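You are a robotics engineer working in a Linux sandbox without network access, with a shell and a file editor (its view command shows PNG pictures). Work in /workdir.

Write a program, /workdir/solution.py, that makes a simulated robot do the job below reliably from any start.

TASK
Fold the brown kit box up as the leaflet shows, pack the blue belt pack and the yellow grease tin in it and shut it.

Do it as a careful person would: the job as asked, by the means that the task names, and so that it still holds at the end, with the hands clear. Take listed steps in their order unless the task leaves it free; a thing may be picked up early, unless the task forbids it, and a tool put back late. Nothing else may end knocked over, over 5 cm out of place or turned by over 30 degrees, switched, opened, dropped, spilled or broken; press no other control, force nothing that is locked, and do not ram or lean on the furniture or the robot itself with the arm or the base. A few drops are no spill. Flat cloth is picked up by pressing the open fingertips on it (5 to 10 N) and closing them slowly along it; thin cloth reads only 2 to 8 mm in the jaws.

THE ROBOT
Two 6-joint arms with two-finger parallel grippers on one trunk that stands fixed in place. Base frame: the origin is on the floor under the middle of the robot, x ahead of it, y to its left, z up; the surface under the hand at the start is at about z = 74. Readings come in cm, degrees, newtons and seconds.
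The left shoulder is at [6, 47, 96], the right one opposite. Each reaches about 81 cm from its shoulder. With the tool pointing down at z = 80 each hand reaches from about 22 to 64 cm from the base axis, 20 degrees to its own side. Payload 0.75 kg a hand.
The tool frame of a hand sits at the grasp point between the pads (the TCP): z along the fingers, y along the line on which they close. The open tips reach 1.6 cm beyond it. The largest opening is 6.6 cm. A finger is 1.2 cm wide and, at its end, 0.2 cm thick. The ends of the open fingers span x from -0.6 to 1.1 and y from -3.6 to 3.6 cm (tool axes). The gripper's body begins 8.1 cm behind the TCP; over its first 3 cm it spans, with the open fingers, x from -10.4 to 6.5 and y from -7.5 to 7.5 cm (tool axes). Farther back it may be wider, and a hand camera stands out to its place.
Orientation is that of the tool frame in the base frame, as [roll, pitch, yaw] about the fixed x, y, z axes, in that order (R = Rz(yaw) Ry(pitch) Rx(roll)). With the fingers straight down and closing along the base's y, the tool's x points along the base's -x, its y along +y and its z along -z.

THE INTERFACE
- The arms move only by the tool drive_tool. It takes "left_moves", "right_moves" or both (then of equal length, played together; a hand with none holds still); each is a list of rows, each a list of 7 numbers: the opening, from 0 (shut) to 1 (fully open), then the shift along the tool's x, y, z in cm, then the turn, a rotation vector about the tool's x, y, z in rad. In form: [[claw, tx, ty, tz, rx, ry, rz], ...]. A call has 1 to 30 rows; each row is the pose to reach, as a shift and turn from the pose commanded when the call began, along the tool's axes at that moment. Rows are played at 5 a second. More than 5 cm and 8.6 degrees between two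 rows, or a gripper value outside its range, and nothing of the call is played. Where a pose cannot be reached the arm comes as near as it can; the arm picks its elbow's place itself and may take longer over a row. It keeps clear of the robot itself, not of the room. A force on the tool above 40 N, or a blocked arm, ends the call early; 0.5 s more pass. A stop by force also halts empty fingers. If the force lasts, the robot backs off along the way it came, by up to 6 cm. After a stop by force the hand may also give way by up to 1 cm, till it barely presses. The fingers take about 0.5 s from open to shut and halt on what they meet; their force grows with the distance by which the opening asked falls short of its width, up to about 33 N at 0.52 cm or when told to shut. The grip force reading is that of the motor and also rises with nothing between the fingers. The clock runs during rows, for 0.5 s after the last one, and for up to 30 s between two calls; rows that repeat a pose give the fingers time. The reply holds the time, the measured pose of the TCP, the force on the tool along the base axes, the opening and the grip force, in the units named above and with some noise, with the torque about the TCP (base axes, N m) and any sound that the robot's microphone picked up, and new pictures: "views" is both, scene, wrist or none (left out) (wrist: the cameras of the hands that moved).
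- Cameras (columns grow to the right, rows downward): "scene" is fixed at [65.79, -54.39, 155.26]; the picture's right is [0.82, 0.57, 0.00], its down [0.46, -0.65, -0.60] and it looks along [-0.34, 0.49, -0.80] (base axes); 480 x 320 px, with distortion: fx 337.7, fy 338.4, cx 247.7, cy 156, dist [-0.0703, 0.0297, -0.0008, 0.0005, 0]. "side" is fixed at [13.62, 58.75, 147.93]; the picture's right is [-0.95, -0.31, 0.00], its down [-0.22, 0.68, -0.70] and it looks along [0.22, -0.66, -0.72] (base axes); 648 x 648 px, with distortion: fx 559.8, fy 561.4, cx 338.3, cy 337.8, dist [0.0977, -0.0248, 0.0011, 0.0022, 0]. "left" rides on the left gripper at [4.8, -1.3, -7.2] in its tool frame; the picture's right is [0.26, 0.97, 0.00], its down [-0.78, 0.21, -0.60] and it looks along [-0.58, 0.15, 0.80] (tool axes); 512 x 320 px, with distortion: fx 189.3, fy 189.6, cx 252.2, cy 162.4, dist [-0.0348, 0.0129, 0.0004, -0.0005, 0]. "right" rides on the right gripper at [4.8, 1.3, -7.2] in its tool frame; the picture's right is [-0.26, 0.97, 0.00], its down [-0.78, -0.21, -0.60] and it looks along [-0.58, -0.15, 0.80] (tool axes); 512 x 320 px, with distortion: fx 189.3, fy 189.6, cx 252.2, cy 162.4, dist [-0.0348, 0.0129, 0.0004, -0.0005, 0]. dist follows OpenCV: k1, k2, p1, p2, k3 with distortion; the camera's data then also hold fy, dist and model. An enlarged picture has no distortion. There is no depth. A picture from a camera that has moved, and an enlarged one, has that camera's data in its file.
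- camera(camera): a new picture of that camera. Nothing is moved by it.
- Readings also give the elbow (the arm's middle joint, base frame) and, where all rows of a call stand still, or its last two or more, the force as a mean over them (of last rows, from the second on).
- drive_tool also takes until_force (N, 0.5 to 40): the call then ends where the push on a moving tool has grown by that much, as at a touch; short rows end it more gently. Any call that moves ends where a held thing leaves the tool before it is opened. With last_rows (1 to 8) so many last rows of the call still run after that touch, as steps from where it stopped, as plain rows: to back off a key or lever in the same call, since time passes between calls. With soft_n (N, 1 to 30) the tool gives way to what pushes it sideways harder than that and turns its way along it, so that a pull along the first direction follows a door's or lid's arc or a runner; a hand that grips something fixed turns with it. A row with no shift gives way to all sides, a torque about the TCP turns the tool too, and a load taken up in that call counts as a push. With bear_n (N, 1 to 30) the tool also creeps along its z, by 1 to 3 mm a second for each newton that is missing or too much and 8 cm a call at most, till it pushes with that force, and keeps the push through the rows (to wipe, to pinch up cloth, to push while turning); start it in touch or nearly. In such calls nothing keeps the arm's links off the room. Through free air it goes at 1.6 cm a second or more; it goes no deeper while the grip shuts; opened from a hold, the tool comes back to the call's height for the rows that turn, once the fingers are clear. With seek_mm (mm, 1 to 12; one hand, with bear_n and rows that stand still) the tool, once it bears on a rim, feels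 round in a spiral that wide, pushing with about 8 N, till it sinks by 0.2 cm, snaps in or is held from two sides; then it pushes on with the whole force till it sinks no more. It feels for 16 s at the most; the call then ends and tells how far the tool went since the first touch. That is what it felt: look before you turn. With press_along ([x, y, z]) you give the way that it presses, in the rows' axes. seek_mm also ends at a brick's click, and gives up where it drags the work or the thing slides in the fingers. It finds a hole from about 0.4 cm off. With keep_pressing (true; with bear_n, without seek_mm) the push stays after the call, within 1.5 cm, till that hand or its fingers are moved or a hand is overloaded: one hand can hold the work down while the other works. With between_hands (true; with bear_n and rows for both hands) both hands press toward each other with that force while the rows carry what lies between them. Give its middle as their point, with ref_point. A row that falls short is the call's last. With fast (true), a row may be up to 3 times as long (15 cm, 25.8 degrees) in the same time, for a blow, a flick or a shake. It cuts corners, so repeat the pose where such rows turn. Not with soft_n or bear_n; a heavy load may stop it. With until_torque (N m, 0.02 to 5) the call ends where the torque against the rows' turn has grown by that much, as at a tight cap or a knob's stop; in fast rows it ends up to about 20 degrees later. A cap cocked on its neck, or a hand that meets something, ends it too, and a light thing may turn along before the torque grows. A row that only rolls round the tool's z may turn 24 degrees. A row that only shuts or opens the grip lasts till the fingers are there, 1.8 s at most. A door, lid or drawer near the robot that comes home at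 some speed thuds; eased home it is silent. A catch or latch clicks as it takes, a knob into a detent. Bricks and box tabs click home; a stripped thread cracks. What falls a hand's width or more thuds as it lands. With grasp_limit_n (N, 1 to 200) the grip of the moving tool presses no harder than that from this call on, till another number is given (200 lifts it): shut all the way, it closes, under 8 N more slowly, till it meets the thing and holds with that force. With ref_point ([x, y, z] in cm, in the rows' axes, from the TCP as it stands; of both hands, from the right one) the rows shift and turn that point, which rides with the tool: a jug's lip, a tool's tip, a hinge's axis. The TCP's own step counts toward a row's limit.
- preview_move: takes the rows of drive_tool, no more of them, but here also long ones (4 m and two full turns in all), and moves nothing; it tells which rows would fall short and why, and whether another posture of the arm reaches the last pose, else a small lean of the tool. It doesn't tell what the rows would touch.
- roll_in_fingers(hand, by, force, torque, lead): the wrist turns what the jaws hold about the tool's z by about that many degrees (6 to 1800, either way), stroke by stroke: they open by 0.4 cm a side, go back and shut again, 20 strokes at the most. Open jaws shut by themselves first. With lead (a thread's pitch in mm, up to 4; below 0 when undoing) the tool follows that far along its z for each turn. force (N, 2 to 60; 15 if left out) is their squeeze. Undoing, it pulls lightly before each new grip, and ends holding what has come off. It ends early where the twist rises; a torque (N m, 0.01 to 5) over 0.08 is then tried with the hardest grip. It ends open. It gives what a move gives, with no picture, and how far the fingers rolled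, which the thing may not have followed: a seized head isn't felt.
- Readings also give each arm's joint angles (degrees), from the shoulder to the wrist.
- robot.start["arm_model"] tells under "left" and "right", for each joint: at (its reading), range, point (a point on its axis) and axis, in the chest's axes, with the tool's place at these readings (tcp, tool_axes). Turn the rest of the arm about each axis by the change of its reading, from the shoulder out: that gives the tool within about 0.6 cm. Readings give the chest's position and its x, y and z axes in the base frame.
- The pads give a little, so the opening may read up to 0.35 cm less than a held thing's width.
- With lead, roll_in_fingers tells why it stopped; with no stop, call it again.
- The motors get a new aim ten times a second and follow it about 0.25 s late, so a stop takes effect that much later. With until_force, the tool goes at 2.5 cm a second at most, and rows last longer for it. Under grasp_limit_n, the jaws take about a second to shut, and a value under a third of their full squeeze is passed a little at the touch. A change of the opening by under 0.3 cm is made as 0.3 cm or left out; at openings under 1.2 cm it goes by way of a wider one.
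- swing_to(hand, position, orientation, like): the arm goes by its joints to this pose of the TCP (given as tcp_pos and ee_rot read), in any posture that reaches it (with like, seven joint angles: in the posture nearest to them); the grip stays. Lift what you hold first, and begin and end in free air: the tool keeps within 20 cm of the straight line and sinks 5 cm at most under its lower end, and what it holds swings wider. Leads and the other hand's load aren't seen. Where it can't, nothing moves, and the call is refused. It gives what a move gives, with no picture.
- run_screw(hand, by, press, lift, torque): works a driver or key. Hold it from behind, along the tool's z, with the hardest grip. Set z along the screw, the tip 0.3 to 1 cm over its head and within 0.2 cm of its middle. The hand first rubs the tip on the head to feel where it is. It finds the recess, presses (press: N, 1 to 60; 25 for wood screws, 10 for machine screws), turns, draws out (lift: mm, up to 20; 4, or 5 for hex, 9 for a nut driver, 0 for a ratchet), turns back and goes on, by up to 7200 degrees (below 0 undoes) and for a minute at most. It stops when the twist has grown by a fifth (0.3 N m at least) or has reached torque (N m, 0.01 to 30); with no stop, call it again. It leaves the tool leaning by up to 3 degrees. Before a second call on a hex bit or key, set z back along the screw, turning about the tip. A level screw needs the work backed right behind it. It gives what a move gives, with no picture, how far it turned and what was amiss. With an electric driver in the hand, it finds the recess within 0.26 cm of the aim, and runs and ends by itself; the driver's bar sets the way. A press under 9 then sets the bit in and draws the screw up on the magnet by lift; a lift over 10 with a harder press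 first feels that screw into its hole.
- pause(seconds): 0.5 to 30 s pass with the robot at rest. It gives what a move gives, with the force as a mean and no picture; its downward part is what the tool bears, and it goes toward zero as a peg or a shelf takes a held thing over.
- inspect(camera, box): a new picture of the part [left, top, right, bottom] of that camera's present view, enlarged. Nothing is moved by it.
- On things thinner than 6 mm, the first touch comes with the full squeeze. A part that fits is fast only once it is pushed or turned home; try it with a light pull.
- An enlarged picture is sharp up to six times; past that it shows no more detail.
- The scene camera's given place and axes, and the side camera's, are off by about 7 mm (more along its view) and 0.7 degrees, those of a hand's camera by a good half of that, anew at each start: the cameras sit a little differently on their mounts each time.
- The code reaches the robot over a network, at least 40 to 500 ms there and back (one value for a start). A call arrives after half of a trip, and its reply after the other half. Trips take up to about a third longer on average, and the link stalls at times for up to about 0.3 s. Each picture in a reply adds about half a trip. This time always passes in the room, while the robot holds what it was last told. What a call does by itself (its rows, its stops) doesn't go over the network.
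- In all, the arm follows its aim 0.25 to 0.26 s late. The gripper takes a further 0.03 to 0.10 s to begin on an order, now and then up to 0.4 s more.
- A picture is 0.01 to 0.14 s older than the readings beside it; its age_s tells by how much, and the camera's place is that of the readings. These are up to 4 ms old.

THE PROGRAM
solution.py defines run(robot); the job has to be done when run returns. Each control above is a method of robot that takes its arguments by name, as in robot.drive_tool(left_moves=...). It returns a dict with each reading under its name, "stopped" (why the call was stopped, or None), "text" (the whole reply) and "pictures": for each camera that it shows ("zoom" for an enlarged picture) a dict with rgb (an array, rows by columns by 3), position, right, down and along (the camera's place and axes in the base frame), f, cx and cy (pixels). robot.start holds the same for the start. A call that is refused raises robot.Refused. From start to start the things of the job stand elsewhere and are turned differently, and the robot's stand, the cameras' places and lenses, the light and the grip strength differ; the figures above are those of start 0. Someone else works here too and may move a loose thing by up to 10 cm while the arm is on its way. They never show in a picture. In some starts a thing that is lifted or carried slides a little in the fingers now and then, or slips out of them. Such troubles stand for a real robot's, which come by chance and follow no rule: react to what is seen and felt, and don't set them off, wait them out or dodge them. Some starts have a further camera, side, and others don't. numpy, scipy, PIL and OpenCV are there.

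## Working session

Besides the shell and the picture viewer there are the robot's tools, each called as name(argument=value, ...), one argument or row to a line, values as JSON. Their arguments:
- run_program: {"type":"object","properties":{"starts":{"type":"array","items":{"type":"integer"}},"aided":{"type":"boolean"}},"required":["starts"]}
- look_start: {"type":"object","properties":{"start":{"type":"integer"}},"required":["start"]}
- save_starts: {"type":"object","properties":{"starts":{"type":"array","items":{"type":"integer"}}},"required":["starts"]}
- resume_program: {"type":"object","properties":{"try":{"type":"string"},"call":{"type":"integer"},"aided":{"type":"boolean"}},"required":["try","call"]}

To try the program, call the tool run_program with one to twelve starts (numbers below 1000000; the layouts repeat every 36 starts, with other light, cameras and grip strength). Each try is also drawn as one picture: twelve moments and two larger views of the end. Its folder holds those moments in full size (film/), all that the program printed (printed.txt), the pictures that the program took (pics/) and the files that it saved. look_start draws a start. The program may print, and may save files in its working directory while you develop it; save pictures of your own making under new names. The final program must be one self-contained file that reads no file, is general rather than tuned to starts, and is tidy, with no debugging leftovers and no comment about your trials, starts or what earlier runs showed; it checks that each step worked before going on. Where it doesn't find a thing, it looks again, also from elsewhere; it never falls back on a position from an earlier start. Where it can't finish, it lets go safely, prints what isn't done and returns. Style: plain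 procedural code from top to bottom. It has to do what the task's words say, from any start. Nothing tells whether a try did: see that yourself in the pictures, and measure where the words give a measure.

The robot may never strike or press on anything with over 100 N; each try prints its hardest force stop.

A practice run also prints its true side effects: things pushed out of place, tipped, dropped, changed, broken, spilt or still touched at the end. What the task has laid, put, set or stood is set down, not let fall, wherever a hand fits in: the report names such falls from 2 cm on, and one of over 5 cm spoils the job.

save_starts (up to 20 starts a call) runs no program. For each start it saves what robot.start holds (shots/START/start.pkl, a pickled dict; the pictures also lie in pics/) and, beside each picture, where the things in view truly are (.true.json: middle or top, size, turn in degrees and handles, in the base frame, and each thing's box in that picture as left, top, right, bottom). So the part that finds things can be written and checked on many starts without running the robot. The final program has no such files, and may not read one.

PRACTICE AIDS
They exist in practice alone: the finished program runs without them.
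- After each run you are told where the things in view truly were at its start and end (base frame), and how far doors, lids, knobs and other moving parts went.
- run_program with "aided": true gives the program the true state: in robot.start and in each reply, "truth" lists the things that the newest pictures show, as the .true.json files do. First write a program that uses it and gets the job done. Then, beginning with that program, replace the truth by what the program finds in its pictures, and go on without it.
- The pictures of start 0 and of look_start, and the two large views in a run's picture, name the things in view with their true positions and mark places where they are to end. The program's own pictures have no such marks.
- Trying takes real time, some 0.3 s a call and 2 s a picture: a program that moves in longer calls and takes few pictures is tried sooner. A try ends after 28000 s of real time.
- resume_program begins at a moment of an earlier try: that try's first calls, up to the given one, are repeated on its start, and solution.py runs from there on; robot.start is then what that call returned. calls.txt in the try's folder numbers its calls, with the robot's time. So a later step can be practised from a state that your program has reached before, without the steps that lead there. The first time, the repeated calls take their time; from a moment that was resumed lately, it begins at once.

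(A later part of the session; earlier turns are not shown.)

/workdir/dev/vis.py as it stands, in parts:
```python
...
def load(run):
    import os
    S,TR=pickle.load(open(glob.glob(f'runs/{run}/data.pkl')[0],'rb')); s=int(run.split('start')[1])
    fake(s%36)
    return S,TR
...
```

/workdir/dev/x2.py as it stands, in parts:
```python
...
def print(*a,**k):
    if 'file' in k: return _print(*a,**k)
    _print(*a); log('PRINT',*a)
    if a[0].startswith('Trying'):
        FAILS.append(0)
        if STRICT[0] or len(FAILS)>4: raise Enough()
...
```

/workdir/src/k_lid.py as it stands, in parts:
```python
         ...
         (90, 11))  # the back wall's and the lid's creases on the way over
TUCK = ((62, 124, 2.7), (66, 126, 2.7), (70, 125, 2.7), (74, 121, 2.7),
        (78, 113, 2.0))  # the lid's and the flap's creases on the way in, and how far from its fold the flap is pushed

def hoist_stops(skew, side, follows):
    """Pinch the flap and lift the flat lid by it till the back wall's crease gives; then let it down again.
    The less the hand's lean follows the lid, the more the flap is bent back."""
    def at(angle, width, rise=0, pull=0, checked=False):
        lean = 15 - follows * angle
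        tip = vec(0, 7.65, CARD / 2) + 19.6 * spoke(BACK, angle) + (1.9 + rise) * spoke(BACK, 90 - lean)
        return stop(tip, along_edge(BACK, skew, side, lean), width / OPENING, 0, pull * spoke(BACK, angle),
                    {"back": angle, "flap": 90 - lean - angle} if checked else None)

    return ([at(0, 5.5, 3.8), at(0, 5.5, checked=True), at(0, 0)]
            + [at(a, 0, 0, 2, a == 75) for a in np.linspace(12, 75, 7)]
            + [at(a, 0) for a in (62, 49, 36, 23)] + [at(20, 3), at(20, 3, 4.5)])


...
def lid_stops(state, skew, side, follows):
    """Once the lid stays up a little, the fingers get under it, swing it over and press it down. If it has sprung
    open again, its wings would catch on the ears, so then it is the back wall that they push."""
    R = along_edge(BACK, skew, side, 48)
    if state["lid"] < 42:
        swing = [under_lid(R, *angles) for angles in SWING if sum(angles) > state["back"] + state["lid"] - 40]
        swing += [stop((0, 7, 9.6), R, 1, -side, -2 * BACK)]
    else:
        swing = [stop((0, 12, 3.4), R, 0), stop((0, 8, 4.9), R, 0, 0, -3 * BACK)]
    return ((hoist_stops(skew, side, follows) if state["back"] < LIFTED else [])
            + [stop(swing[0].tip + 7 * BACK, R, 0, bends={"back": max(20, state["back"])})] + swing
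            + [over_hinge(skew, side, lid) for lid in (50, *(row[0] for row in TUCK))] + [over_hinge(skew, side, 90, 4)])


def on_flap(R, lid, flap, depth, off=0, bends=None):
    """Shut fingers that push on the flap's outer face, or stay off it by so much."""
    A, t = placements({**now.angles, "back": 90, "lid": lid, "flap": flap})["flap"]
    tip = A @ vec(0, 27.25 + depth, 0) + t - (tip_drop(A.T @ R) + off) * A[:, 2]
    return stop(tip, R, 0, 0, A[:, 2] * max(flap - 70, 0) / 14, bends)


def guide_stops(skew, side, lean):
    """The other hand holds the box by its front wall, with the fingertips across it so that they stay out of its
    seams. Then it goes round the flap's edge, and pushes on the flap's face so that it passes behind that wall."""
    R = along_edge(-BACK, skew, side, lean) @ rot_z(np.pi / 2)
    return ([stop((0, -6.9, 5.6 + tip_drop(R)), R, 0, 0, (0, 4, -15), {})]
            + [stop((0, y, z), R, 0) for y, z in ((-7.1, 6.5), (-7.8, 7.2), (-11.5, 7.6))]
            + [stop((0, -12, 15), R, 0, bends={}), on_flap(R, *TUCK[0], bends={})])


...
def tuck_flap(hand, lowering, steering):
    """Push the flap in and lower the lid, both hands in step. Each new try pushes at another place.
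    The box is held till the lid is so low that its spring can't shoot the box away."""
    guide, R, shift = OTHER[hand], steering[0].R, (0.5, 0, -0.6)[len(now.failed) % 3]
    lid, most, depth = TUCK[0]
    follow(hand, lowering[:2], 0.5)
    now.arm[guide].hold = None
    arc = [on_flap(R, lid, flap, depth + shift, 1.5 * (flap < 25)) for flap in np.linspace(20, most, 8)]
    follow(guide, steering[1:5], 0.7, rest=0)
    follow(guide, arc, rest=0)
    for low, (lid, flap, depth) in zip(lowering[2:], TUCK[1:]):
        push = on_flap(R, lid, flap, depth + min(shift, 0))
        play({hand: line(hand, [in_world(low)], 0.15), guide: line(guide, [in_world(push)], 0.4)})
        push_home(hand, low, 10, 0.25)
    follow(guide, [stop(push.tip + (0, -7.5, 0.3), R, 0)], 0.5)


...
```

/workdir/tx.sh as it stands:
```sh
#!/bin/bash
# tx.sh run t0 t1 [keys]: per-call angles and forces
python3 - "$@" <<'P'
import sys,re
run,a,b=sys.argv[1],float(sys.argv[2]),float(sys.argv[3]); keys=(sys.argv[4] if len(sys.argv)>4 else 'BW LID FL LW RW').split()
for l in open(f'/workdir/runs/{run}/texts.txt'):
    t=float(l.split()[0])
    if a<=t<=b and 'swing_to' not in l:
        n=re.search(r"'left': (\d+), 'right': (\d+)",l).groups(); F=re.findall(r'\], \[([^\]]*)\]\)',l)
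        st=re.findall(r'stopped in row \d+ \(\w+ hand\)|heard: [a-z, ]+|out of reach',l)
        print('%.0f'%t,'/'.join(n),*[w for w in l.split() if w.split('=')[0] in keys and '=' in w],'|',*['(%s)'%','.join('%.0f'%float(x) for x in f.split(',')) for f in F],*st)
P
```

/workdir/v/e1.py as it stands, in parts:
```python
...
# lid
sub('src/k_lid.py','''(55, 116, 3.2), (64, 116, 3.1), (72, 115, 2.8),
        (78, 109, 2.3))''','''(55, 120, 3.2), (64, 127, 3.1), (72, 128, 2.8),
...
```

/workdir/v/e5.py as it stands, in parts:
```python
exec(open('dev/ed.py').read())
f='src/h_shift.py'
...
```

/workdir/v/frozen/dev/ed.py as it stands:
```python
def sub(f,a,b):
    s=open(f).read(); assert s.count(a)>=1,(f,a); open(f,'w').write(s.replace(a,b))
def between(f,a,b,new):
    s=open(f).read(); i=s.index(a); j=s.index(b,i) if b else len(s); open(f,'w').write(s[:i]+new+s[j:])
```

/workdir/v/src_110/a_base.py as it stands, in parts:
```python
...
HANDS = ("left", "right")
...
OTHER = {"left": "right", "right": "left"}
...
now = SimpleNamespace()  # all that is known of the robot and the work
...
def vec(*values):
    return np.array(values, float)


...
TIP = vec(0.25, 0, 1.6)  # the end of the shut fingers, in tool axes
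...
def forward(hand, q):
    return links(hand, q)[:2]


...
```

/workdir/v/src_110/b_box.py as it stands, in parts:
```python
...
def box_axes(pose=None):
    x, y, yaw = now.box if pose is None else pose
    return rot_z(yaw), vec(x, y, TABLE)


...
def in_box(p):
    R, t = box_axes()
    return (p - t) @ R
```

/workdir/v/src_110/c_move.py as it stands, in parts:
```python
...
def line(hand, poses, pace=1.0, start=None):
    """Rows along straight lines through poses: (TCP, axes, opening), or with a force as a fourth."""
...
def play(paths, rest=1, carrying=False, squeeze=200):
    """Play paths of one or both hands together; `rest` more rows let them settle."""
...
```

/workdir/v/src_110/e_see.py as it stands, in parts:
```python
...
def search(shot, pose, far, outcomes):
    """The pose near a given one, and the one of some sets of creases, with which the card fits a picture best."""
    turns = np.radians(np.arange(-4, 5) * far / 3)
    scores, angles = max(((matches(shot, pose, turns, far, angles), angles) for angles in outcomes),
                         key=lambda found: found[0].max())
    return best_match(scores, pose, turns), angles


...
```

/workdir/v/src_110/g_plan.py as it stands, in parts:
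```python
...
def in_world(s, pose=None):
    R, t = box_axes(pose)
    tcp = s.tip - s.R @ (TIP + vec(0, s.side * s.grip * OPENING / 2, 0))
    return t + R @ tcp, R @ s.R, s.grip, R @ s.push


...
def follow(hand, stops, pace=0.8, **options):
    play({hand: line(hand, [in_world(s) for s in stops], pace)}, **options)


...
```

```bash
cd /workdir && python3 - <<'P'
exec(open('dev/ed.py').read())
f='src/k_lid.py'
between(f,"TUCK = (","\n\ndef hoist_stops","""TUCK = ((62, 124), (66, 126), (70, 126), (74, 124), (78, 118))  # the lid's and the flap's creases on the way in
PUSHED_AT = 2.3  # how far from its fold the flap is pushed
""")
sub(f,"max(flap - 70, 0) / 14","max(flap - 70, 0) / 12")
sub(f,"on_flap(R, *TUCK[0], bends={})","on_flap(R, *TUCK[0], PUSHED_AT, bends={})")
sub(f,"for lid in (50, *(row[0] for row in TUCK))","for lid in (50, *dict(TUCK))")
between(f,"    guide, R, shift = OTHER[hand]","        play({hand: line(hand, [in_world(low)]","""    guide, R, depth = OTHER[hand], steering[0].R, PUSHED_AT + (0.6, 0, -0.5)[len(now.failed) % 3]
    lid, most = TUCK[0]
    follow(hand, lowering[:2], 0.5)
    now.arm[guide].hold = None
    arc = [on_flap(R, lid, flap, depth, 1.5 * (flap < 25)) for flap in np.linspace(20, most, 8)]
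    follow(guide, steering[1:5] + arc, 0.7, rest=0)
    for low, (lid, flap) in zip(lowering[2:], TUCK[1:]):
        push = on_flap(R, lid, flap, min(depth, PUSHED_AT) if lid > 70 else depth)
""")
P
sed -n '/^def tuck_flap/,/^def shut_lid/p' src/k_lid.py; sed -n '/^LIFTED/,/^def hoist_stops/p' src/k_lid.py; sed -n '/^def lift_front/,$p' src/i_fold.py; grep -n "front\|PRINT" runs/106_start72/log.txt runs/106_start94/log.txt | cut -c1-200
```

```text
def tuck_flap(hand, lowering, steering):
    """Push the flap in and lower the lid, both hands in step. Each new try pushes at another place.
    The box is held till the lid is so low that its spring can't shoot the box away."""
    guide, R, depth = OTHER[hand], steering[0].R, PUSHED_AT + (0.6, 0, -0.5)[len(now.failed) % 3]
    lid, most = TUCK[0]
    follow(hand, lowering[:2], 0.5)
    now.arm[guide].hold = None
    arc = [on_flap(R, lid, flap, depth, 1.5 * (flap < 25)) for flap in np.linspace(20, most, 8)]
    follow(guide, steering[1:5] + arc, 0.7, rest=0)
    for low, (lid, flap) in zip(lowering[2:], TUCK[1:]):
        push = on_flap(R, lid, flap, min(depth, PUSHED_AT) if lid > 70 else depth)
        play({hand: line(hand, [in_world(low)], 0.15), guide: line(guide, [in_world(push)], 0.4)})
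        push_home(hand, low, 10, 0.25)
    follow(guide, [stop(push.tip + (0, -7.5, 0.3), R, 0)], 0.5)


def shut_lid(plan):
LIFTED = 13  # from this angle of the back wall on, the fingers fit under the lid
SPRUNG = {"back": 50, "lid": 50}  # how a lid stands that has sprung open again
SWING = ((14, 0), (22, 2), (30, 5), (42, 7), (54, 8), (66, 9), (78, 10),
         (90, 11))  # the back wall's and the lid's creases on the way over
TUCK = ((62, 124), (66, 126), (70, 126), (74, 124), (78, 118))  # the lid's and the flap's creases on the way in
PUSHED_AT = 2.3  # how far from its fold the flap is pushed


def hoist_stops(skew, side, follows):
def lift_front(plan):
    """Raise the front wall by its inner wall, so that it stays up enough for fingers to get under it."""
    hand, lifting = plan.hand, plan.stops[-11:]
    if prise(plan, 72):
        follow(hand, plan.stops[5:-11] + lifting[:1], 0.7, rest=3)
        now.angles.update(rolled(0, 60))
        if jaws(hand) > 0.08:
            follow(hand, lifting[1:], 0.7, rest=0)
            now.angles.update(rolled(40, 42))
        else:
            follow(hand, [stop(lifting[0].tip + UP * rise, lifting[0].R, 0.3) for rise in (0, 4)], rest=0)
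    look_at_box("front")


def roll_stops(state, x, skew, side):
    """The inner finger bends the inner wall over, the outer one pushes the front wall upright, and only then is
    the inner wall rolled down behind the ears. In the end the double wall is loosely between the pads."""
    def at(y, z, width, lean=0, push=(0, 0), bends=None):
        R = along_edge(-BACK, skew, side, lean)
        return stop((x, y, z + tip_drop(R)), R, width / OPENING, -side, (0, *push), bends)

    def on_wall(front, bend, width=6, off=0, bends=None):
        normal = spoke(-BACK, front + bend + 90)
        tip = vec(0, -7.66, 0) + 5.9 * spoke(-BACK, front) + 3 * spoke(-BACK, front + bend) - (0.15 + off) * normal
        return at(*tip[1:], width, 30, (0, 0) if off else 1.5 * normal[1:], bends)

    front, bend = (state["front"], state["top"] + state["inner"]) if state["front"] > 10 else (40, 40)
    stops = [on_wall(front, bend, off=1.8, bends=rolled(front, bend))]
    stops += [on_wall(*angles) for angles in np.linspace((front, bend), (62, 102), 4)[:3]] + [on_wall(62, 102, 4.2)]
    stops += [at(-6, 6.5, 4.2, 30, (1.5, -1.5)), at(-4.45, 6.5, 4.2, 30, (5, -1.5), rolled(90, 80))]
    stops += [at(-4.5, 6.3, 4.2, 28, (1, -1.5)), at(-4.35, 5.2, 4, 18, (0.5, -2)), at(-4.5, 4.2, 3.7, 8, (0, -2.5)),
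              at(-4.9, 3.1, 3.3, 2, (-1, -2)), at(-5.4, 2.2, 2.9, 0, (-1.5, -1.5)), at(-5.3, 0.8, 3, push=(0, -2))]
    return stops + [at(-6.3, 0.7, 1.6, push=(-1, -2)), at(-6.95, 0.7, 0.75, push=(0, -1), bends=rolled(90, 180)),
                    at(-6.3, 0.8, 2.2), at(-6.3, 7, 2.2, bends=rolled(90, 180))]


def roll_job(name, state):
    """While one hand holds the rolled wall, the other presses on its top. Its fingertips lie across the wall,
    level or lower inside, so that they bear on the inner wall; with more skew they would dig into the card."""
    ways = [(abs(skew) / 60 + abs(x) / 20, roll_stops(state, x, skew, side))
            for x, skew, side in product((0, 4, -4), SKEWS[:5], (1, -1))]
    job = make_job(name, ways, holds_on(FLOOR_PLACES), state)
    presses = [(abs(skew) / 150 + (lean / 60) ** 2, [stop((x, -6.95, 5.7 + tip_drop(R)), R, 0, 0, -PRESS_FORCE * UP, {})])
               for x, skew, side, lean in product((-7, -4, 0, 4, 7), SKEWS[:7], (1, -1), (-4, -14, -26, -38))
               for R in [along_edge(-BACK, skew, side, lean) @ rot_z(np.pi / 2)]]
    shut = {**state, **rolled(90, 180)}
    job.helps.append((bundle(presses, [(raised(card_points(shut)), raised(card_points(shut, ["front", *SIDES])))]), [2, 3]))
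    return job


def press_tabs(hand, stops, press):
    """Press on the rolled wall's top with the other hand, here and there across it and ever harder, while the jaws
    hold it loosely, till the tabs click home. The press stays on till the first hand has left."""
    def bear(force, rest):
        follow(presser, [stop(tip, press.R, 0, 0, -force * UP)], 0.5, rest=rest)

    presser = OTHER[hand]
    let_go(presser)
    approach(presser, press)
    aside = tip_at(hand, stops[0].side)[1] - press.tip[1]
    for shift in (0.2, 0.55, -0.15, 0.9, -0.5):
        tip = press.tip + (aside + shift) * BACK
        follow(presser, [stop(tip + 1.2 * UP, press.R, 0)], 0.5, rest=0)
        bear(6, 1)
        for force, width in ((20, 1.0), (27, 1.0), (31, 0.6), (31, 1.05), (35, 0.6), (35, 1.05)):
            if now.clicks < 2 and tip_at(presser)[2] > tip[2] - 0.7:
                play({hand: [step(now.arm[hand].q, width / OPENING)]}, rest=2)
                bear(min(force, length(now.arm[presser].push) + 35 - length(now.reading[presser + "_force"])), 2)
        if now.clicks >= 2:
            bear(15, 0)
            follow(hand, stops[1:], rest=0)
        follow(presser, [stop(tip + rise * (UP - press.R[:, 2]), press.R, 0) for rise in (0.15, 1.6)], 0.6)
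        if now.clicks >= 2:
            return


def roll_in(plan):
    """Push the front wall up till it is felt to meet the sides, roll the inner wall in and have it pressed home."""
    hand, side = plan.hand, plan.stops[0].side
    approach(hand, plan.stops[0], 0.1)
    follow(hand, plan.stops[:7], 0.7, rest=2)
    aside = np.clip(tip_at(hand, -side)[1] + 7.8, -0.7, 0.7) * BACK
    stops = [stop(s.tip + aside, s.R, s.grip, side, s.push) for s in plan.stops[7:]]
    follow(hand, stops[:2], 0.7)
    for s in stops[2:6]:
        follow(hand, [s], 0.7)
        if tip_at(hand, side)[2] > s.tip[2] + 2:
            break
        push_home(hand, s, 10, 0.8)
    else:
        follow(hand, stops[6:8], 0.7, rest=3)
        now.angles.update(rolled(90, 180))
        press_tabs(hand, stops[7:], plan.helps[1][0])
    if now.clicks < 2:  # the inner wall springs back, and would hook a finger that went straight up
        x, _, z = tip_at(hand, side)
        way_out = ((-4.5, z), (-2.5, max(z, 2)), (-2, 6), (-4, 12))
        follow(hand, [stop((x, y, z), stops[5].R, 1 if y > -4.2 else 0.6, side) for y, z in way_out], rest=0)
        now.angles.update(rolled(50, 90))


def lock_front(plan):
    """The front wall is locked once both tabs have clicked home, whatever else happens."""
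    now.clicks = 0
    try:
        roll_in(plan)
    finally:
        if now.clicks >= 2:
            now.locked = [name for name in PANELS if kind(name) in ("front", "top", "inner", "side")]
            now.locked += [("ear", s, -1) for s in (1, -1)]
            now.angles.update(dict.fromkeys(now.locked, 90))
    look_at_box(None if now.locked else "front")
runs/106_start72/log.txt:31:  636 PRINT Trying again, since the left arm was held up on its way
runs/106_start72/log.txt:36:  691 PLAN front l 1.6 (0,-15.2) (0.2,0.5) -1 hold (0,5.5) (0.1,-0.7)
runs/106_start72/log.txt:37:  766   read_box failed 45 right front share 0.98 259 [90.   45.   45.    3.19]
runs/106_start72/log.txt:38:  772 FAILED front LS=90/88 RB=91/94 FW=90/89 WT=70/44 IW=108/45 (39,3,179) e(0.2,0.9,1.4)
runs/106_start72/log.txt:40:  772 PLAN front l 2.6 (0,-4.9) (0.2,0.5) -1 hold (0,5.5) (0.1,-0.7)
runs/106_start72/log.txt:41:  838 DONE front RS=89/90 WT=87/90 IW=92/90 (40,3,180) e(0.1,1.0,1.6)
runs/106_start94/log.txt:27:  605 PLAN front r 2.1 (0,-14.8) (-0.2,0.5) 1 hold (0,5.5) (0,-0.3)
runs/106_start94/log.txt:28:  697 FAILED front RS=91/84 FW=90/85 WT=70/44 IW=109/45 (36,-3,383) e(-0.1,0.3,-0.2)
runs/106_start94/log.txt:31:  732 PLAN front r 2.5 (0,-4.9) (0.4,0.5) 1 hold (3,2) (-0.5,-0.1)
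runs/106_start94/log.txt:32:  799 DONE front RS=91/90 FW=90/90 WT=82/90 IW=97/90 (37,7,400) e(0.2,0.2,0.1)
runs/106_start94/log.txt:39:  890 PRINT Trying again, since a hand was out of reach, approached as far as the arm can: row 2 (row 2: the arm would meet the robot's body; short by 1.0 cm and 1.0 degree
```

```bash
cd /workdir && ./tx.sh 106_start72 700 850 "FW WT IW LF RF" | cut -c1-120; echo; ./tx.sh 106_start94 620 800 "FW WT IW LF RF" | cut -c1-120; sed -n 24,34p runs/106_start94/log.txt | cut -c1-160
```

```text
702 0/5 LF=91 RF=91 FW=31 WT=49 IW=1 | (4,-1,1) (-2,-3,20)
704 10/0 LF=91 RF=91 FW=31 WT=49 IW=1 | (-4,2,-0) (-2,-2,20)
706 6/0 LF=91 RF=91 FW=31 WT=49 IW=1 | (2,-1,1) (-2,-2,19)
712 23/0 LF=97 RF=91 FW=89 WT=69 IW=5 | (-6,7,4) (-2,-3,19)
713 5/0 LF=92 RF=91 FW=86 WT=90 IW=7 | (-6,6,3) (-4,-5,19)
715 4/0 LF=91 RF=90 FW=85 WT=92 IW=17 | (-7,7,8) (-4,-4,20)
716 3/0 LF=90 RF=90 FW=88 WT=97 IW=33 | (-5,6,6) (-4,-5,18)
718 3/0 LF=90 RF=90 FW=89 WT=97 IW=52 | (-6,4,5) (-4,-4,20)
719 4/0 LF=90 RF=90 FW=89 WT=97 IW=57 | (-0,-1,5) (-3,-4,19)
720 5/0 LF=90 RF=90 FW=89 WT=85 IW=80 | (6,-8,-1) (-3,-3,19)
722 0/7 LF=90 RF=90 FW=89 WT=83 IW=83 | (5,-6,-0) (6,5,-5)
728 0/24 LF=90 RF=90 FW=89 WT=80 IW=88 | (5,-6,0) (-2,-8,2)
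729 0/3 LF=90 RF=90 FW=89 WT=79 IW=89 | (5,-5,1) (2,9,-4)
730 0/4 LF=90 RF=90 FW=89 WT=78 IW=90 | (4,-5,-0) (0,1,2)
733 0/8 LF=90 RF=90 FW=89 WT=75 IW=95 | (4,-3,3) (3,7,-4)
734 0/4 LF=90 RF=90 FW=90 WT=71 IW=109 | (-1,0,0) (-2,-7,2)
736 0/4 LF=90 RF=90 FW=90 WT=71 IW=109 | (-0,0,0) (-0,0,3)
737 3/0 LF=90 RF=90 FW=90 WT=70 IW=107 | (0,0,0) (-0,-0,3)
739 0/6 LF=90 RF=90 FW=90 WT=70 IW=107 | (-1,-1,0) (1,2,14)
742 0/11 LF=90 RF=90 FW=90 WT=70 IW=107 | (-1,0,0) (2,7,-3)
744 0/5 LF=90 RF=90 FW=90 WT=70 IW=107 | (0,-1,-0) (-3,-8,2)
745 0/4 LF=90 RF=90 FW=90 WT=70 IW=107 | (-1,-0,-0) (-0,0,3)
747 0/8 LF=90 RF=90 FW=90 WT=70 IW=108 | (-1,0,-1) (3,9,-4)
748 0/4 LF=90 RF=90 FW=90 WT=70 IW=108 | (0,-0,0) (-0,1,2)
750 0/4 LF=90 RF=90 FW=90 WT=70 IW=108 | (-0,0,0) (0,2,2)
752 0/8 LF=90 RF=90 FW=90 WT=70 IW=108 | (-0,1,1) (2,8,-4)
754 0/6 LF=90 RF=90 FW=90 WT=70 IW=108 | (-0,1,1) (-2,-8,2)
755 0/4 LF=90 RF=90 FW=90 WT=70 IW=108 | (-0,0,0) (-1,-1,2)
758 0/8 LF=90 RF=90 FW=90 WT=70 IW=108 | (-0,0,0) (3,9,-4)
762 18/0 LF=90 RF=90 FW=90 WT=70 IW=108 | (8,-9,-2) (2,7,-3)
766 0/15 LF=90 RF=90 FW=90 WT=70 IW=108 | (6,-6,-1) (4,7,-0)
772 19/0 LF=90 RF=90 FW=90 WT=70 IW=108 | (8,-6,-1) (3,5,-1)
780 17/0 LF=90 RF=90 FW=90 WT=70 IW=108 | (5,-3,1) (2,3,-1)
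784 0/16 LF=90 RF=90 FW=90 WT=70 IW=108 | (3,-2,0) (-5,-4,2)
786 0/4 LF=90 RF=90 FW=90 WT=70 IW=108 | (4,-2,1) (-6,-6,4)
787 0/5 LF=90 RF=90 FW=90 WT=70 IW=108 | (4,-2,2) (-4,-3,18)
790 11/0 LF=90 RF=90 FW=90 WT=70 IW=108 | (-3,3,1) (-3,-4,18)
792 7/0 LF=90 RF=90 FW=90 WT=70 IW=107 | (-6,4,2) (-4,-4,19)
796 17/0 LF=90 RF=90 FW=90 WT=70 IW=108 | (-6,8,4) (-3,-4,19)
798 5/0 LF=90 RF=90 FW=90 WT=70 IW=107 | (-5,4,2) (-3,-3,18)
799 4/0 LF=90 RF=90 FW=90 WT=70 IW=107 | (-6,6,1) (-3,-4,18)
800 3/0 LF=90 RF=90 FW=90 WT=70 IW=107 | (-6,7,1) (-2,-3,18)
802 3/0 LF=90 RF=90 FW=90 WT=70 IW=107 | (-7,7,2) (-3,-3,18)
803 4/0 LF=90 RF=90 FW=90 WT=70 IW=107 | (-5,6,2) (-2,-2,18)
805 5/0 LF=90 RF=90 FW=90 WT=71 IW=109 | (8,-8,-2) (-2,-3,18)
807 0/7 LF=90 RF=90 FW=90 WT=71 IW=109 | (7,-7,-1) (4,4,-5)
813 0/24 LF=90 RF=90 FW=90 WT=71 IW=109 | (4,-5,-1) (-2,-8,2)
813 0/1 LF=90 RF=90 FW=90 WT=71 IW=109 | (5,-5,-1) (1,1,3)
815 0/4 LF=90 RF=90 FW=90 WT=71 IW=109 | (5,-5,-1) (-1,-1,3)
817 0/8 LF=90 RF=90 FW=90 WT=71 IW=109 | (4,-5,0) (3,7,-3)
818 0/4 LF=90 RF=90 FW=90 WT=71 IW=109 | (4,-4,1) (-2,-7,3)
820 0/4 LF=90 RF=90 FW=90 WT=71 IW=109 | (5,-4,-1) (-1,-3,2)
822 0/8 LF=90 RF=90 FW=90 WT=71 IW=109 | (4,-3,-2) (2,9,-4)
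824 0/5 LF=90 RF=90 FW=90 WT=71 IW=109 | (3,-4,-0) (-4,-9,2)
825 0/4 LF=90 RF=90 FW=90 WT=76 IW=105 | (1,-2,-1) (-2,-4,6)
827 3/0 LF=90 RF=90 FW=90 WT=80 IW=99 | (4,-4,0) (-2,-3,4)
828 0/6 LF=90 RF=90 FW=90 WT=86 IW=94 | (4,-4,-2) (-1,-4,18) heard: click, click 
830 0/2 LF=90 RF=90 FW=90 WT=87 IW=93 | (3,-3,-4) (-1,-1,14)
832 9/0 LF=90 RF=90 FW=90 WT=87 IW=92 | (0,0,-4) (-1,-2,13)
834 0/10 LF=90 RF=90 FW=90 WT=87 IW=92 | (0,-1,-3) (2,8,-4)
838 0/13 LF=90 RF=90 FW=90 WT=87 IW=92 | (4,-5,-2) (3,6,-1)
842 0/11 LF=90 RF=90 FW=90 WT=87 IW=92 | (4,-4,-2) (4,3,2)
846 18/0 LF=90 RF=90 FW=90 WT=87 IW=92 | (-3,10,3) (4,2,1)
848 4/0 LF=90 RF=90 FW=90 WT=87 IW=92 | (-3,10,5) (3,1,1)
849 5/0 LF=90 RF=90 FW=90 WT=87 IW=92 | (-0,-3,17) (3,2,0)

620 0/10 LF=91 RF=91 FW=34 WT=47 | (-1,2,19) (-4,-5,0)
622 0/7 LF=91 RF=91 FW=34 WT=47 | (-2,2,20) (-5,-2,3)
628 0/22 LF=91 RF=100 FW=90 WT=70 IW=4 | (-1,1,21) (-5,-9,3)
629 0/5 LF=91 RF=95 FW=88 WT=89 IW=6 | (-1,1,19) (-5,-5,4)
631 0/4 LF=91 RF=93 FW=88 WT=96 IW=13 | (-1,1,19) (-6,-7,7)
632 0/3 LF=90 RF=91 FW=88 WT=96 IW=33 | (-1,1,20) (-6,-6,8)
634 0/3 LF=90 RF=90 FW=89 WT=97 IW=49 | (-1,1,21) (-4,-2,6)
636 0/4 LF=90 RF=90 FW=89 WT=97 IW=59 | (-2,0,21) (-0,0,3)
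638 0/5 LF=90 RF=90 FW=90 WT=70 IW=110 | (-0,0,20) (6,7,1)
640 7/0 LF=90 RF=90 FW=90 WT=70 IW=110 | (2,-2,-3) (4,7,0)
646 24/0 LF=90 RF=90 FW=90 WT=70 IW=110 | (-2,9,1) (4,5,-0)
647 1/0 LF=90 RF=90 FW=90 WT=71 IW=110 | (-3,8,2) (5,4,-1)
648 4/0 LF=90 RF=90 FW=90 WT=71 IW=110 | (0,1,2) (3,4,-1)
650 8/0 LF=90 RF=90 FW=90 WT=71 IW=110 | (2,-9,-3) (1,4,-1)
652 4/0 LF=90 RF=90 FW=90 WT=71 IW=109 | (-3,10,3) (2,3,-1)
653 4/0 LF=90 RF=90 FW=90 WT=71 IW=109 | (0,-2,2) (1,2,-1)
655 0/3 LF=90 RF=90 FW=90 WT=70 IW=109 | (-1,-1,2) (4,3,-1)
657 6/0 LF=90 RF=90 FW=90 WT=69 IW=109 | (-1,0,13) (-1,-1,-1)
660 11/0 LF=90 RF=90 FW=90 WT=69 IW=109 | (3,-9,-3) (-1,0,-2)
662 5/0 LF=90 RF=90 FW=90 WT=69 IW=109 | (-2,11,2) (0,-1,-1)
663 4/0 LF=90 RF=90 FW=90 WT=69 IW=109 | (0,-1,3) (-1,-0,-1)
666 8/0 LF=90 RF=90 FW=90 WT=69 IW=109 | (3,-9,-4) (-1,-1,-0)
667 4/0 LF=90 RF=90 FW=90 WT=69 IW=109 | (-0,-2,3) (-1,-0,-1)
668 4/0 LF=90 RF=90 FW=90 WT=69 IW=109 | (-1,-1,2) (0,-1,-1)
671 8/0 LF=90 RF=90 FW=90 WT=69 IW=109 | (2,-9,-5) (-1,1,-1)
673 6/0 LF=90 RF=90 FW=90 WT=69 IW=109 | (-3,11,2) (-0,0,-0)
674 4/0 LF=90 RF=90 FW=90 WT=69 IW=109 | (-2,5,6) (0,-1,-2)
675 0/3 LF=90 RF=90 FW=90 WT=69 IW=109 | (-2,5,5) (-1,-1,-2)
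677 6/0 LF=90 RF=90 FW=90 WT=70 IW=109 | (-1,3,17) (1,0,0)
678 0/3 LF=90 RF=90 FW=90 WT=70 IW=109 | (-2,-2,2) (1,0,2) stopped in row 2 (right hand)
682 5/5 LF=90 RF=90 FW=90 WT=69 IW=109 | (0,-3,10) (-3,-5,5)
684 4/0 LF=90 RF=90 FW=90 WT=69 IW=109 | (0,0,13) (-3,-5,6)
687 13/0 LF=90 RF=90 FW=90 WT=69 IW=109 | (3,-10,-3) (-2,-4,5)
691 0/18 LF=90 RF=90 FW=90 WT=70 IW=109 | (4,-8,-3) (0,2,-3)
697 0/23 LF=90 RF=90 FW=90 WT=70 IW=109 | (2,-6,-3) (9,7,-2)
709 22/0 LF=90 RF=90 FW=90 WT=70 IW=109 | (4,-4,2) (5,6,-2)
715 0/30 LF=90 RF=90 FW=90 WT=70 IW=109 | (2,-2,1) (4,7,-2)
717 0/3 LF=90 RF=90 FW=90 WT=70 IW=109 | (3,-2,0) (2,5,-3)
721 0/12 LF=90 RF=90 FW=90 WT=70 IW=109 | (3,-1,-0) (-0,-4,4)
725 0/18 LF=90 RF=90 FW=90 WT=70 IW=109 | (2,-2,0) (-3,-8,1)
727 0/5 LF=90 RF=90 FW=90 WT=70 IW=108 | (3,-1,0) (-3,-7,1)
729 0/5 LF=90 RF=90 FW=90 WT=70 IW=108 | (3,-2,-0) (-1,0,-4)
732 0/9 LF=90 RF=90 FW=90 WT=70 IW=108 | (2,-0,0) (1,2,-3)
737 0/17 LF=90 RF=90 FW=90 WT=70 IW=108 | (3,-1,-0) (4,3,2)
740 11/0 LF=90 RF=90 FW=90 WT=70 IW=108 | (-6,6,2) (4,2,2)
741 4/0 LF=90 RF=90 FW=90 WT=70 IW=108 | (-5,3,2) (4,2,1)
743 5/0 LF=90 RF=90 FW=90 WT=70 IW=108 | (-3,4,18) (4,2,2)
747 0/13 LF=90 RF=90 FW=90 WT=70 IW=108 | (-3,3,19) (-8,-7,-1)
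749 0/7 LF=90 RF=90 FW=90 WT=70 IW=108 | (-2,4,19) (1,0,2)
753 0/17 LF=90 RF=90 FW=90 WT=70 IW=108 | (-1,3,18) (-4,-9,2)
755 0/5 LF=90 RF=90 FW=90 WT=70 IW=108 | (-3,2,18) (-4,-6,2)
756 0/4 LF=90 RF=90 FW=90 WT=70 IW=108 | (-2,3,20) (-5,-8,1)
758 0/3 LF=90 RF=90 FW=90 WT=70 IW=108 | (-2,2,18) (-6,-7,2)
759 0/3 LF=90 RF=90 FW=90 WT=70 IW=108 | (-2,3,19) (-4,-7,2)
760 0/4 LF=90 RF=90 FW=90 WT=70 IW=108 | (-2,3,19) (-4,-7,2)
762 0/5 LF=90 RF=90 FW=90 WT=70 IW=110 | (-2,4,18) (3,7,-1)
764 7/0 LF=90 RF=90 FW=90 WT=71 IW=110 | (6,-3,-5) (3,6,-2)
769 21/0 LF=90 RF=90 FW=90 WT=71 IW=109 | (-6,3,2) (2,4,-2)
770 1/0 LF=90 RF=90 FW=90 WT=71 IW=109 | (-6,2,3) (2,4,-2)
772 4/0 LF=90 RF=90 FW=90 WT=71 IW=109 | (-2,1,3) (2,5,-2)
774 8/0 LF=90 RF=90 FW=90 WT=71 IW=109 | (7,-5,-4) (2,4,-1)
775 4/0 LF=90 RF=90 FW=90 WT=71 IW=109 | (-6,4,2) (1,3,-1)
777 4/0 LF=90 RF=90 FW=90 WT=71 IW=109 | (0,0,3) (2,2,-1)
779 0/3 LF=90 RF=90 FW=90 WT=75 IW=105 | (-0,0,3) (2,3,-2)
781 6/0 LF=90 RF=90 FW=90 WT=75 IW=104 | (4,-0,13) (2,4,-3)
784 11/0 LF=90 RF=90 FW=90 WT=76 IW=104 | (7,-5,-5) (1,3,-2)
785 5/0 LF=90 RF=90 FW=90 WT=76 IW=104 | (-7,5,2) (2,3,-1)
787 4/0 LF=90 RF=90 FW=90 WT=76 IW=104 | (-2,2,2) (0,3,-3)
788 0/3 LF=90 RF=90 FW=90 WT=76 IW=104 | (-3,2,3) (2,2,-2)
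790 6/0 LF=90 RF=90 FW=90 WT=81 IW=99 | (1,0,15) (2,1,-2) heard: click, click 
791 2/0 LF=90 RF=90 FW=90 WT=82 IW=99 | (-1,1,11) (2,2,-2)
793 0/9 LF=90 RF=90 FW=90 WT=82 IW=97 | (-2,2,11) (0,0,-5)
796 10/0 LF=90 RF=90 FW=90 WT=82 IW=97 | (7,-4,-4) (-0,1,-4)
799 0/9 LF=90 RF=90 FW=90 WT=82 IW=97 | (6,-3,-4) (1,3,-4)
  554 PLAN top r 0.3 (0,-19.7) (0,0.1) -1 hold (0,5.5) (0,-0.3)
  588   prise 69
  605 DONE top FW=34/34 WT=47/30 IW=1/19 (36,-3,381) e(0.3,0.3,-0.6)
  605 PLAN front r 2.1 (0,-14.8) (-0.2,0.5) 1 hold (0,5.5) (0,-0.3)
  697 FAILED front RS=91/84 FW=90/85 WT=70/44 IW=109/45 (36,-3,383) e(-0.1,0.3,-0.2)
  697 SLIDE to (37.1,6.8,399.2)
  729   tow (37,7,399) e(0.1,0.2,-0.8)
  732 PLAN front r 2.5 (0,-4.9) (0.4,0.5) 1 hold (3,2) (-0.5,-0.1)
  799 DONE front RS=91/90 FW=90/90 WT=82/90 IW=97/90 (37,7,400) e(0.2,0.2,0.1)
  799 SLIDE to (38,-10,368.6)
  830   tow (38,-10,369) e(0.1,0.1,-1.4)
```

```bash
cd /workdir && grep "^73[46]" runs/106_start72/texts.txt | cut -c1-700; cat dev/devlib.py | head -80; grep -n "PRESS_FORCE =" src/*.py
```

```text
734.2 drive_tool {'left': 0, 'right': 4}  LS=90 RS=90 LF=90 RF=90 LB=90 RB=91 FW=90 WT=71 IW=109 W=0.9/0.0 ([44.1, 49.6, 0.0, 68.2, 12.2, 68.0, 37.6], [-1.4, 0.5, 0.2]) ([74.8, 43.2, 0.0, 80.3, -59.4, 36.9, 35.8], [-2.2, -6.7, 2.0])

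import pickle, time, os
np.set_printoptions(precision=2, suppress=True, linewidth=220)
def log(*a):
    with open('log.txt','a') as f: print('%5.0f'%now.reading.get('time',0),*a,file=f)
TR={}
KEY={'left side':('side',-1),'right side':('side',1),'left front ear':('ear',-1,-1),'right front ear':('ear',1,-1),'left back ear':('ear',-1,1),'right back ear':('ear',1,1),'front wall':'front','wall top':'top','inner wall':'inner','back wall':'back','lid':'lid','left lid wing':('wing',-1),'right lid wing':('wing',1),'lid flap':'flap'}
SH={'left side':'LS','right side':'RS','left front ear':'LF','right front ear':'RF','left back ear':'LB','right back ear':'RB','front wall':'FW','wall top':'WT','inner wall':'IW','back wall':'BW','lid':'LID','left lid wing':'LW','right lid wing':'RW','lid flap':'FL'}
def upd(r=None):
    r=r or now.reading
    for t in r.get('truth') or []: TR[t['name'].replace('brown kit box ','')]=t
def angs():
    upd(); return ' '.join(f"{s}={TR[n]['now']:.0f}" for n,s in SH.items() if n in TR and abs(TR[n]['now'])>0.9)
def mine():
    return ' '.join(f"{s}={now.angles[KEY[n]]:.0f}" for n,s in SH.items() if abs(now.angles[KEY[n]])>0.9)
def deg(p): return vec(p[0],p[1],np.degrees(p[2]))
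def tbox():
    upd(); b=TR.get('brown kit box'); return b and (b['centre'][:2],b['yaw'],b['tilt'])
def hook(name,before=None,after=None):
    f=globals()[name]
    def g(*a,**k):
        if before: before(*a,**k)
        r=f(*a,**k)
        if after: after(r,*a,**k)
        return r
    g.__name__=name; globals()[name]=g
SHOTS=[]
def _develop(r,hand,cam): SHOTS.append((hand,cam,{h:now.arm[h].q.copy() for h in HANDS},{h:now.arm[h].grip for h in HANDS},now.box.copy(),dict(now.angles),{h:(now.arm[h].offset,now.arm[h].camera.error) for h in HANDS})); r.n=len(SHOTS)-1
hook('develop',after=_develop)
def _cal(r,fits): pass
hook('calibrate',after=_cal)
def dump():
    pickle.dump((SHOTS,TR),open('data.pkl','wb'))
src/i_fold.py:4:PRISE_FORCE, PRESS_FORCE = 12, 30
```

```bash
cd /workdir && cat > dev/lk.py <<'P'
import sys,re,glob,pickle
src=''.join(open(f).read() for f in sorted(glob.glob('/workdir/src/[a-y]_*.py'))); exec(src)
np.set_printoptions(precision=2,suppress=True)
run,t0,t1=sys.argv[1],float(sys.argv[2]),float(sys.argv[3])
T=lambda f:float(re.findall(r'([\d.]+)\.pkl',f)[0])
f=max([f for f in glob.glob(f'/workdir/runs/{run}/ck_*.pkl') if T(f)<t0+1],key=T)
vars(now).update(pickle.load(open(f,'rb')))
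for l in open(f'/workdir/runs/{run}/texts.txt'):
    t=float(l.split()[0])
    if t0<=t<=t1 and 'drive_tool' in l:
        J=re.findall(r'\((\[[^\]]*\]), (\[[^\]]*\])\)',l); W=re.search(r'W=([\d.]+)/([\d.]+)',l).groups(); o=[]
        for h,(q,F) in zip(HANDS,J):
            q=np.radians(np.delete(eval(q),2))+now.arm[h].offset; p,R=forward(h,q)
            o.append('%s %s F%s'%(h[0],in_box(p+R@TIP),(vec(*eval(F))@box_axes()[0]).round()))
        print('%.0f'%t,*[w for w in l.split() if w.split('=')[0] in('WT','IW') and '=' in w],W,*o,*re.findall('heard.*',l)[:1])
P
python3 dev/lk.py 106_start72 728 758 | cut -c1-150; echo;  python3 dev/lk.py 106_start72 813 830 | cut -c1-150; echo; python3 dev/lk.py 106_start94 646 684 | cut -c1-150;  echo; python3 dev/lk.py 106_start94 769 792 | cut -c1-150
```

```text
729 WT=79 IW=89 ('1.7', '0.0') l [-0.21 -7.11  1.51] F[-5.  5.  1.] r [ 7.13 -6.23  7.18] F[-2. -9. -4.]
730 WT=78 IW=90 ('1.7', '0.0') l [-0.24 -7.09  1.6 ] F[-5.  5. -0.] r [ 7.38 -5.72  4.94] F[-0. -1.  2.]
733 WT=75 IW=95 ('1.5', '0.0') l [-0.19 -7.13  1.56] F[-4.  3.  3.] r [ 7.89 -5.52  8.86] F[-3. -7. -4.]
734 WT=71 IW=109 ('0.9', '0.0') l [-0.18 -7.4   1.57] F[ 1. -0.  0.] r [ 7.21 -5.82  7.37] F[2. 7. 2.]
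736 WT=71 IW=109 ('0.9', '0.0') l [-0.18 -7.4   1.57] F[ 0. -0.  0.] r [ 7.22 -5.57  5.36] F[ 0. -0.  3.]
737 WT=70 IW=107 ('1.1', '0.0') l [-0.15 -7.42  1.58] F[-0. -0.  0.] r [ 7.22 -5.57  5.36] F[0. 0. 3.]
739 WT=70 IW=107 ('1.1', '0.0') l [-0.17 -7.45  1.57] F[1. 1. 0.] r [ 7.25 -5.39  4.82] F[-1. -2. 14.]
742 WT=70 IW=107 ('1.1', '0.0') l [-0.15 -7.42  1.58] F[ 1. -0.  0.] r [ 7.91 -5.14  8.73] F[-2. -7. -3.]
744 WT=70 IW=107 ('1.1', '0.0') l [-0.15 -7.42  1.58] F[-1.  1. -0.] r [ 7.15 -6.44  7.29] F[3. 8. 2.]
745 WT=70 IW=107 ('1.1', '0.0') l [-0.15 -7.42  1.58] F[ 1.  0. -0.] r [ 7.13 -6.14  5.22] F[0. 0. 3.]
747 WT=70 IW=108 ('1.1', '0.0') l [-0.15 -7.42  1.58] F[ 1. -0. -1.] r [ 7.87 -5.83  8.87] F[-3. -9. -4.]
748 WT=70 IW=108 ('1.1', '0.0') l [-0.15 -7.42  1.58] F[-0.  0.  0.] r [ 7.17 -5.34  7.33] F[ 0. -1.  2.]
750 WT=70 IW=108 ('1.1', '0.0') l [-0.15 -7.42  1.58] F[0. 0. 0.] r [ 7.27 -4.84  5.01] F[ 0. -2.  2.]
752 WT=70 IW=108 ('1.1', '0.0') l [-0.14 -7.48  1.58] F[ 1. -1.  1.] r [ 7.91 -4.81  8.8 ] F[-2. -8. -4.]
754 WT=70 IW=108 ('1.1', '0.0') l [-0.14 -7.48  1.58] F[ 0. -1.  1.] r [ 7.31 -6.84  7.32] F[2. 8. 2.]
755 WT=70 IW=108 ('1.1', '0.0') l [-0.14 -7.48  1.58] F[ 0. -0.  0.] r [ 7.29 -6.59  5.29] F[1. 1. 2.]
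758 WT=70 IW=108 ('1.1', '0.0') l [-0.14 -7.48  1.58] F[0. 0. 0.] r [ 7.95 -6.31  8.8 ] F[-3. -9. -4.]

813 WT=71 IW=109 ('0.9', '0.0') l [-0.09 -7.56  0.81] F[-5.  5. -1.] r [ 7.14 -7.11  7.31] F[-1. -1.  3.]
815 WT=71 IW=109 ('0.9', '0.0') l [-0.09 -7.56  0.81] F[-5.  5. -1.] r [ 7.26 -6.51  4.85] F[1. 1. 3.]
817 WT=71 IW=109 ('0.9', '0.0') l [-0.09 -7.56  0.81] F[-4.  5.  0.] r [ 8.03 -6.48  8.76] F[-3. -7. -3.]
818 WT=71 IW=109 ('0.9', '0.0') l [-0.12 -7.53  0.9 ] F[-5.  4.  1.] r [ 7.3  -6.66  7.39] F[2. 7. 3.]
820 WT=71 IW=109 ('0.9', '0.0') l [-0.07 -7.57  0.86] F[-5.  4. -1.] r [ 7.28 -6.43  5.3 ] F[1. 3. 2.]
822 WT=71 IW=109 ('0.9', '0.0') l [-0.07 -7.57  0.86] F[-4.  3. -2.] r [ 7.96 -6.09  8.78] F[-2. -9. -4.]
824 WT=71 IW=109 ('0.9', '0.0') l [-0.1  -7.55  0.95] F[-3.  4. -0.] r [ 7.16 -7.29  7.32] F[3. 9. 2.]
825 WT=76 IW=105 ('0.9', '0.0') l [-0.21 -7.61  0.94] F[-1.  2. -1.] r [ 7.21 -7.34  5.72] F[2. 4. 6.]
827 WT=80 IW=99 ('1.0', '0.0') l [-0.17 -7.58  0.93] F[-4.  4.  0.] r [ 7.15 -7.26  5.58] F[2. 3. 4.]
828 WT=86 IW=94 ('1.0', '0.0') l [-0.13 -7.62  0.89] F[-4.  4. -2.] r [ 7.16 -7.23  5.5 ] F[ 1.  4. 18.] heard: click, click LS=90 RS=89 LF=90 RF=90 L
830 WT=87 IW=93 ('1.0', '0.0') l [-0.13 -7.62  0.89] F[-3.  3. -4.] r [ 7.19 -7.21  5.47] F[ 1.  1. 14.]

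647 WT=71 IW=110 ('0.0', '0.8') l [-6.93 -6.99  7.35] F[1. 9. 2.] r [ 0.16 -7.57  1.32] F[ 6.  2. -1.]
648 WT=71 IW=110 ('0.0', '0.8') l [-6.9  -6.77  5.28] F[1. 0. 2.] r [ 0.2  -7.64  1.32] F[ 5.  3. -1.]
650 WT=71 IW=110 ('0.0', '0.8') l [-7.72 -6.1   8.81] F[-1. -9. -3.] r [ 0.16 -7.7   1.27] F[ 2.  3. -1.]
652 WT=71 IW=109 ('0.0', '0.8') l [-7.07 -6.65  7.42] F[ 1. 10.  3.] r [ 0.16 -7.7   1.27] F[ 3.  2. -1.]
653 WT=71 IW=109 ('0.0', '0.8') l [-6.93 -6.49  5.55] F[-0. -2.  2.] r [ 0.19 -7.69  1.36] F[ 2.  2. -1.]
655 WT=70 IW=109 ('0.0', '1.3') l [-6.93 -6.43  5.48] F[-1. -1.  2.] r [ 0.15 -7.63  1.32] F[ 5.  2. -1.]
657 WT=69 IW=109 ('0.0', '1.0') l [-6.9  -5.94  4.41] F[-1.  0. 13.] r [ 0.17 -7.76  1.32] F[-1. -1. -1.]
660 WT=69 IW=109 ('0.0', '1.0') l [-7.68 -5.81  8.9 ] F[ -1. -10.  -3.] r [ 0.19 -7.75  1.37] F[-1.  0. -2.]
662 WT=69 IW=109 ('0.0', '1.0') l [-7.09 -7.21  7.34] F[ 2. 11.  2.] r [ 0.17 -7.71  1.37] F[-0. -1. -1.]
663 WT=69 IW=109 ('0.0', '1.0') l [-7.03 -7.15  5.44] F[-0. -1.  3.] r [ 0.17 -7.71  1.37] F[-1.  0. -1.]
666 WT=69 IW=109 ('0.0', '1.0') l [-7.73 -6.48  8.89] F[ -0. -10.  -4.] r [ 0.17 -7.71  1.37] F[-1. -0. -0.]
667 WT=69 IW=109 ('0.0', '1.0') l [-7.08 -6.4   7.62] F[-1. -2.  3.] r [ 0.17 -7.71  1.37] F[-1. -0. -1.]
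668 WT=69 IW=109 ('0.0', '1.0') l [-7.03 -5.77  5.01] F[-1. -1.  2.] r [ 0.17 -7.71  1.37] F[ 0. -1. -1.]
671 WT=69 IW=109 ('0.0', '1.0') l [-7.69 -5.44  8.95] F[-2. -9. -5.] r [ 0.17 -7.71  1.37] F[-1.  1. -1.]
673 WT=69 IW=109 ('0.0', '1.0') l [-7.12 -7.66  7.48] F[ 1. 11.  2.] r [ 0.23 -7.69  1.41] F[-0.  0. -0.]
674 WT=69 IW=109 ('0.0', '1.0') l [-7.   -7.39  5.51] F[-0.  5.  6.] r [ 0.23 -7.69  1.41] F[-0. -1. -2.]
675 WT=69 IW=109 ('0.0', '1.0') l [-7.01 -7.44  5.57] F[-0.  5.  5.] r [ 0.23 -7.69  1.41] F[-1. -0. -2.]
677 WT=70 IW=109 ('0.0', '1.0') l [-6.92 -7.48  5.44] F[-0.  3. 17.] r [ 0.23 -7.82  1.37] F[ 1. -0.  0.]
678 WT=70 IW=109 ('0.0', '1.0') l [-6.92 -7.48  5.44] F[-2. -1.  2.] r [ 0.23 -7.82  1.37] F[1. 0. 2.]
682 WT=69 IW=109 ('0.0', '1.0') l [-6.99 -7.3   5.34] F[-1. -3. 10.] r [ 0.3  -7.75  1.31] F[-4. -4.  5.]
684 WT=69 IW=109 ('0.0', '1.0') l [-6.93 -6.87  4.52] F[ 1.  0. 13.] r [ 0.34 -7.73  1.3 ] F[-4. -4.  6.]

769 WT=71 IW=109 ('0.0', '0.9') l [ 6.97 -6.96  7.71] F[-3.  6.  2.] r [-0.1  -7.59  0.84] F[ 4.  2. -2.]
770 WT=71 IW=109 ('0.0', '0.9') l [ 6.99 -7.    7.39] F[-3.  6.  3.] r [-0.1  -7.59  0.84] F[ 4.  1. -2.]
772 WT=71 IW=109 ('0.0', '0.9') l [ 7.03 -6.7   5.39] F[-1.  2.  3.] r [-0.1  -7.59  0.84] F[ 5.  3. -2.]
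774 WT=71 IW=109 ('0.0', '0.9') l [ 7.91 -6.18  8.79] F[ 2. -8. -4.] r [-0.12 -7.6   0.88] F[ 4.  2. -1.]
775 WT=71 IW=109 ('0.0', '0.9') l [ 7.01 -6.55  7.41] F[-2.  7.  2.] r [-0.12 -7.6   0.88] F[ 3.  2. -1.]
777 WT=71 IW=109 ('0.0', '0.9') l [ 7.1  -6.49  5.55] F[0. 0. 3.] r [-0.1  -7.7   0.88] F[ 3.  1. -1.]
779 WT=75 IW=105 ('0.0', '1.0') l [ 7.   -6.5   5.55] F[-0.  0.  3.] r [ 0.08 -7.69  0.96] F[ 4.  1. -2.]
781 WT=75 IW=104 ('0.0', '1.0') l [ 7.05 -6.39  5.14] F[ 3. -3. 13.] r [-0.01 -7.72  0.89] F[ 4.  2. -3.]
784 WT=76 IW=104 ('0.0', '1.0') l [ 7.94 -5.87  8.79] F[ 2. -8. -5.] r [ 0.02 -7.69  0.99] F[ 3.  2. -2.]
785 WT=76 IW=104 ('0.0', '1.0') l [ 6.98 -7.26  7.45] F[-2.  8.  2.] r [ 0.02 -7.69  0.99] F[ 3.  1. -1.]
787 WT=76 IW=104 ('0.0', '1.0') l [ 6.98 -7.08  5.46] F[-0.  2.  2.] r [ 0.02 -7.69  0.99] F[ 2.  2. -3.]
788 WT=76 IW=104 ('0.0', '1.0') l [ 6.98 -7.08  5.46] F[-1.  4.  3.] r [ 0.02 -7.69  0.99] F[ 3.  0. -2.]
790 WT=81 IW=99 ('0.0', '0.9') l [ 6.97 -7.19  5.37] F[ 1. -1. 15.] r [-0.04 -7.71  0.93] F[ 2. -0. -2.] heard: click, click LS=90 RS=91 LF=90 RF=90 L
791 WT=82 IW=99 ('0.0', '0.9') l [ 6.95 -7.16  5.38] F[-0.  1. 11.] r [-0.04 -7.71  0.93] F[ 3.  0. -2.]
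```

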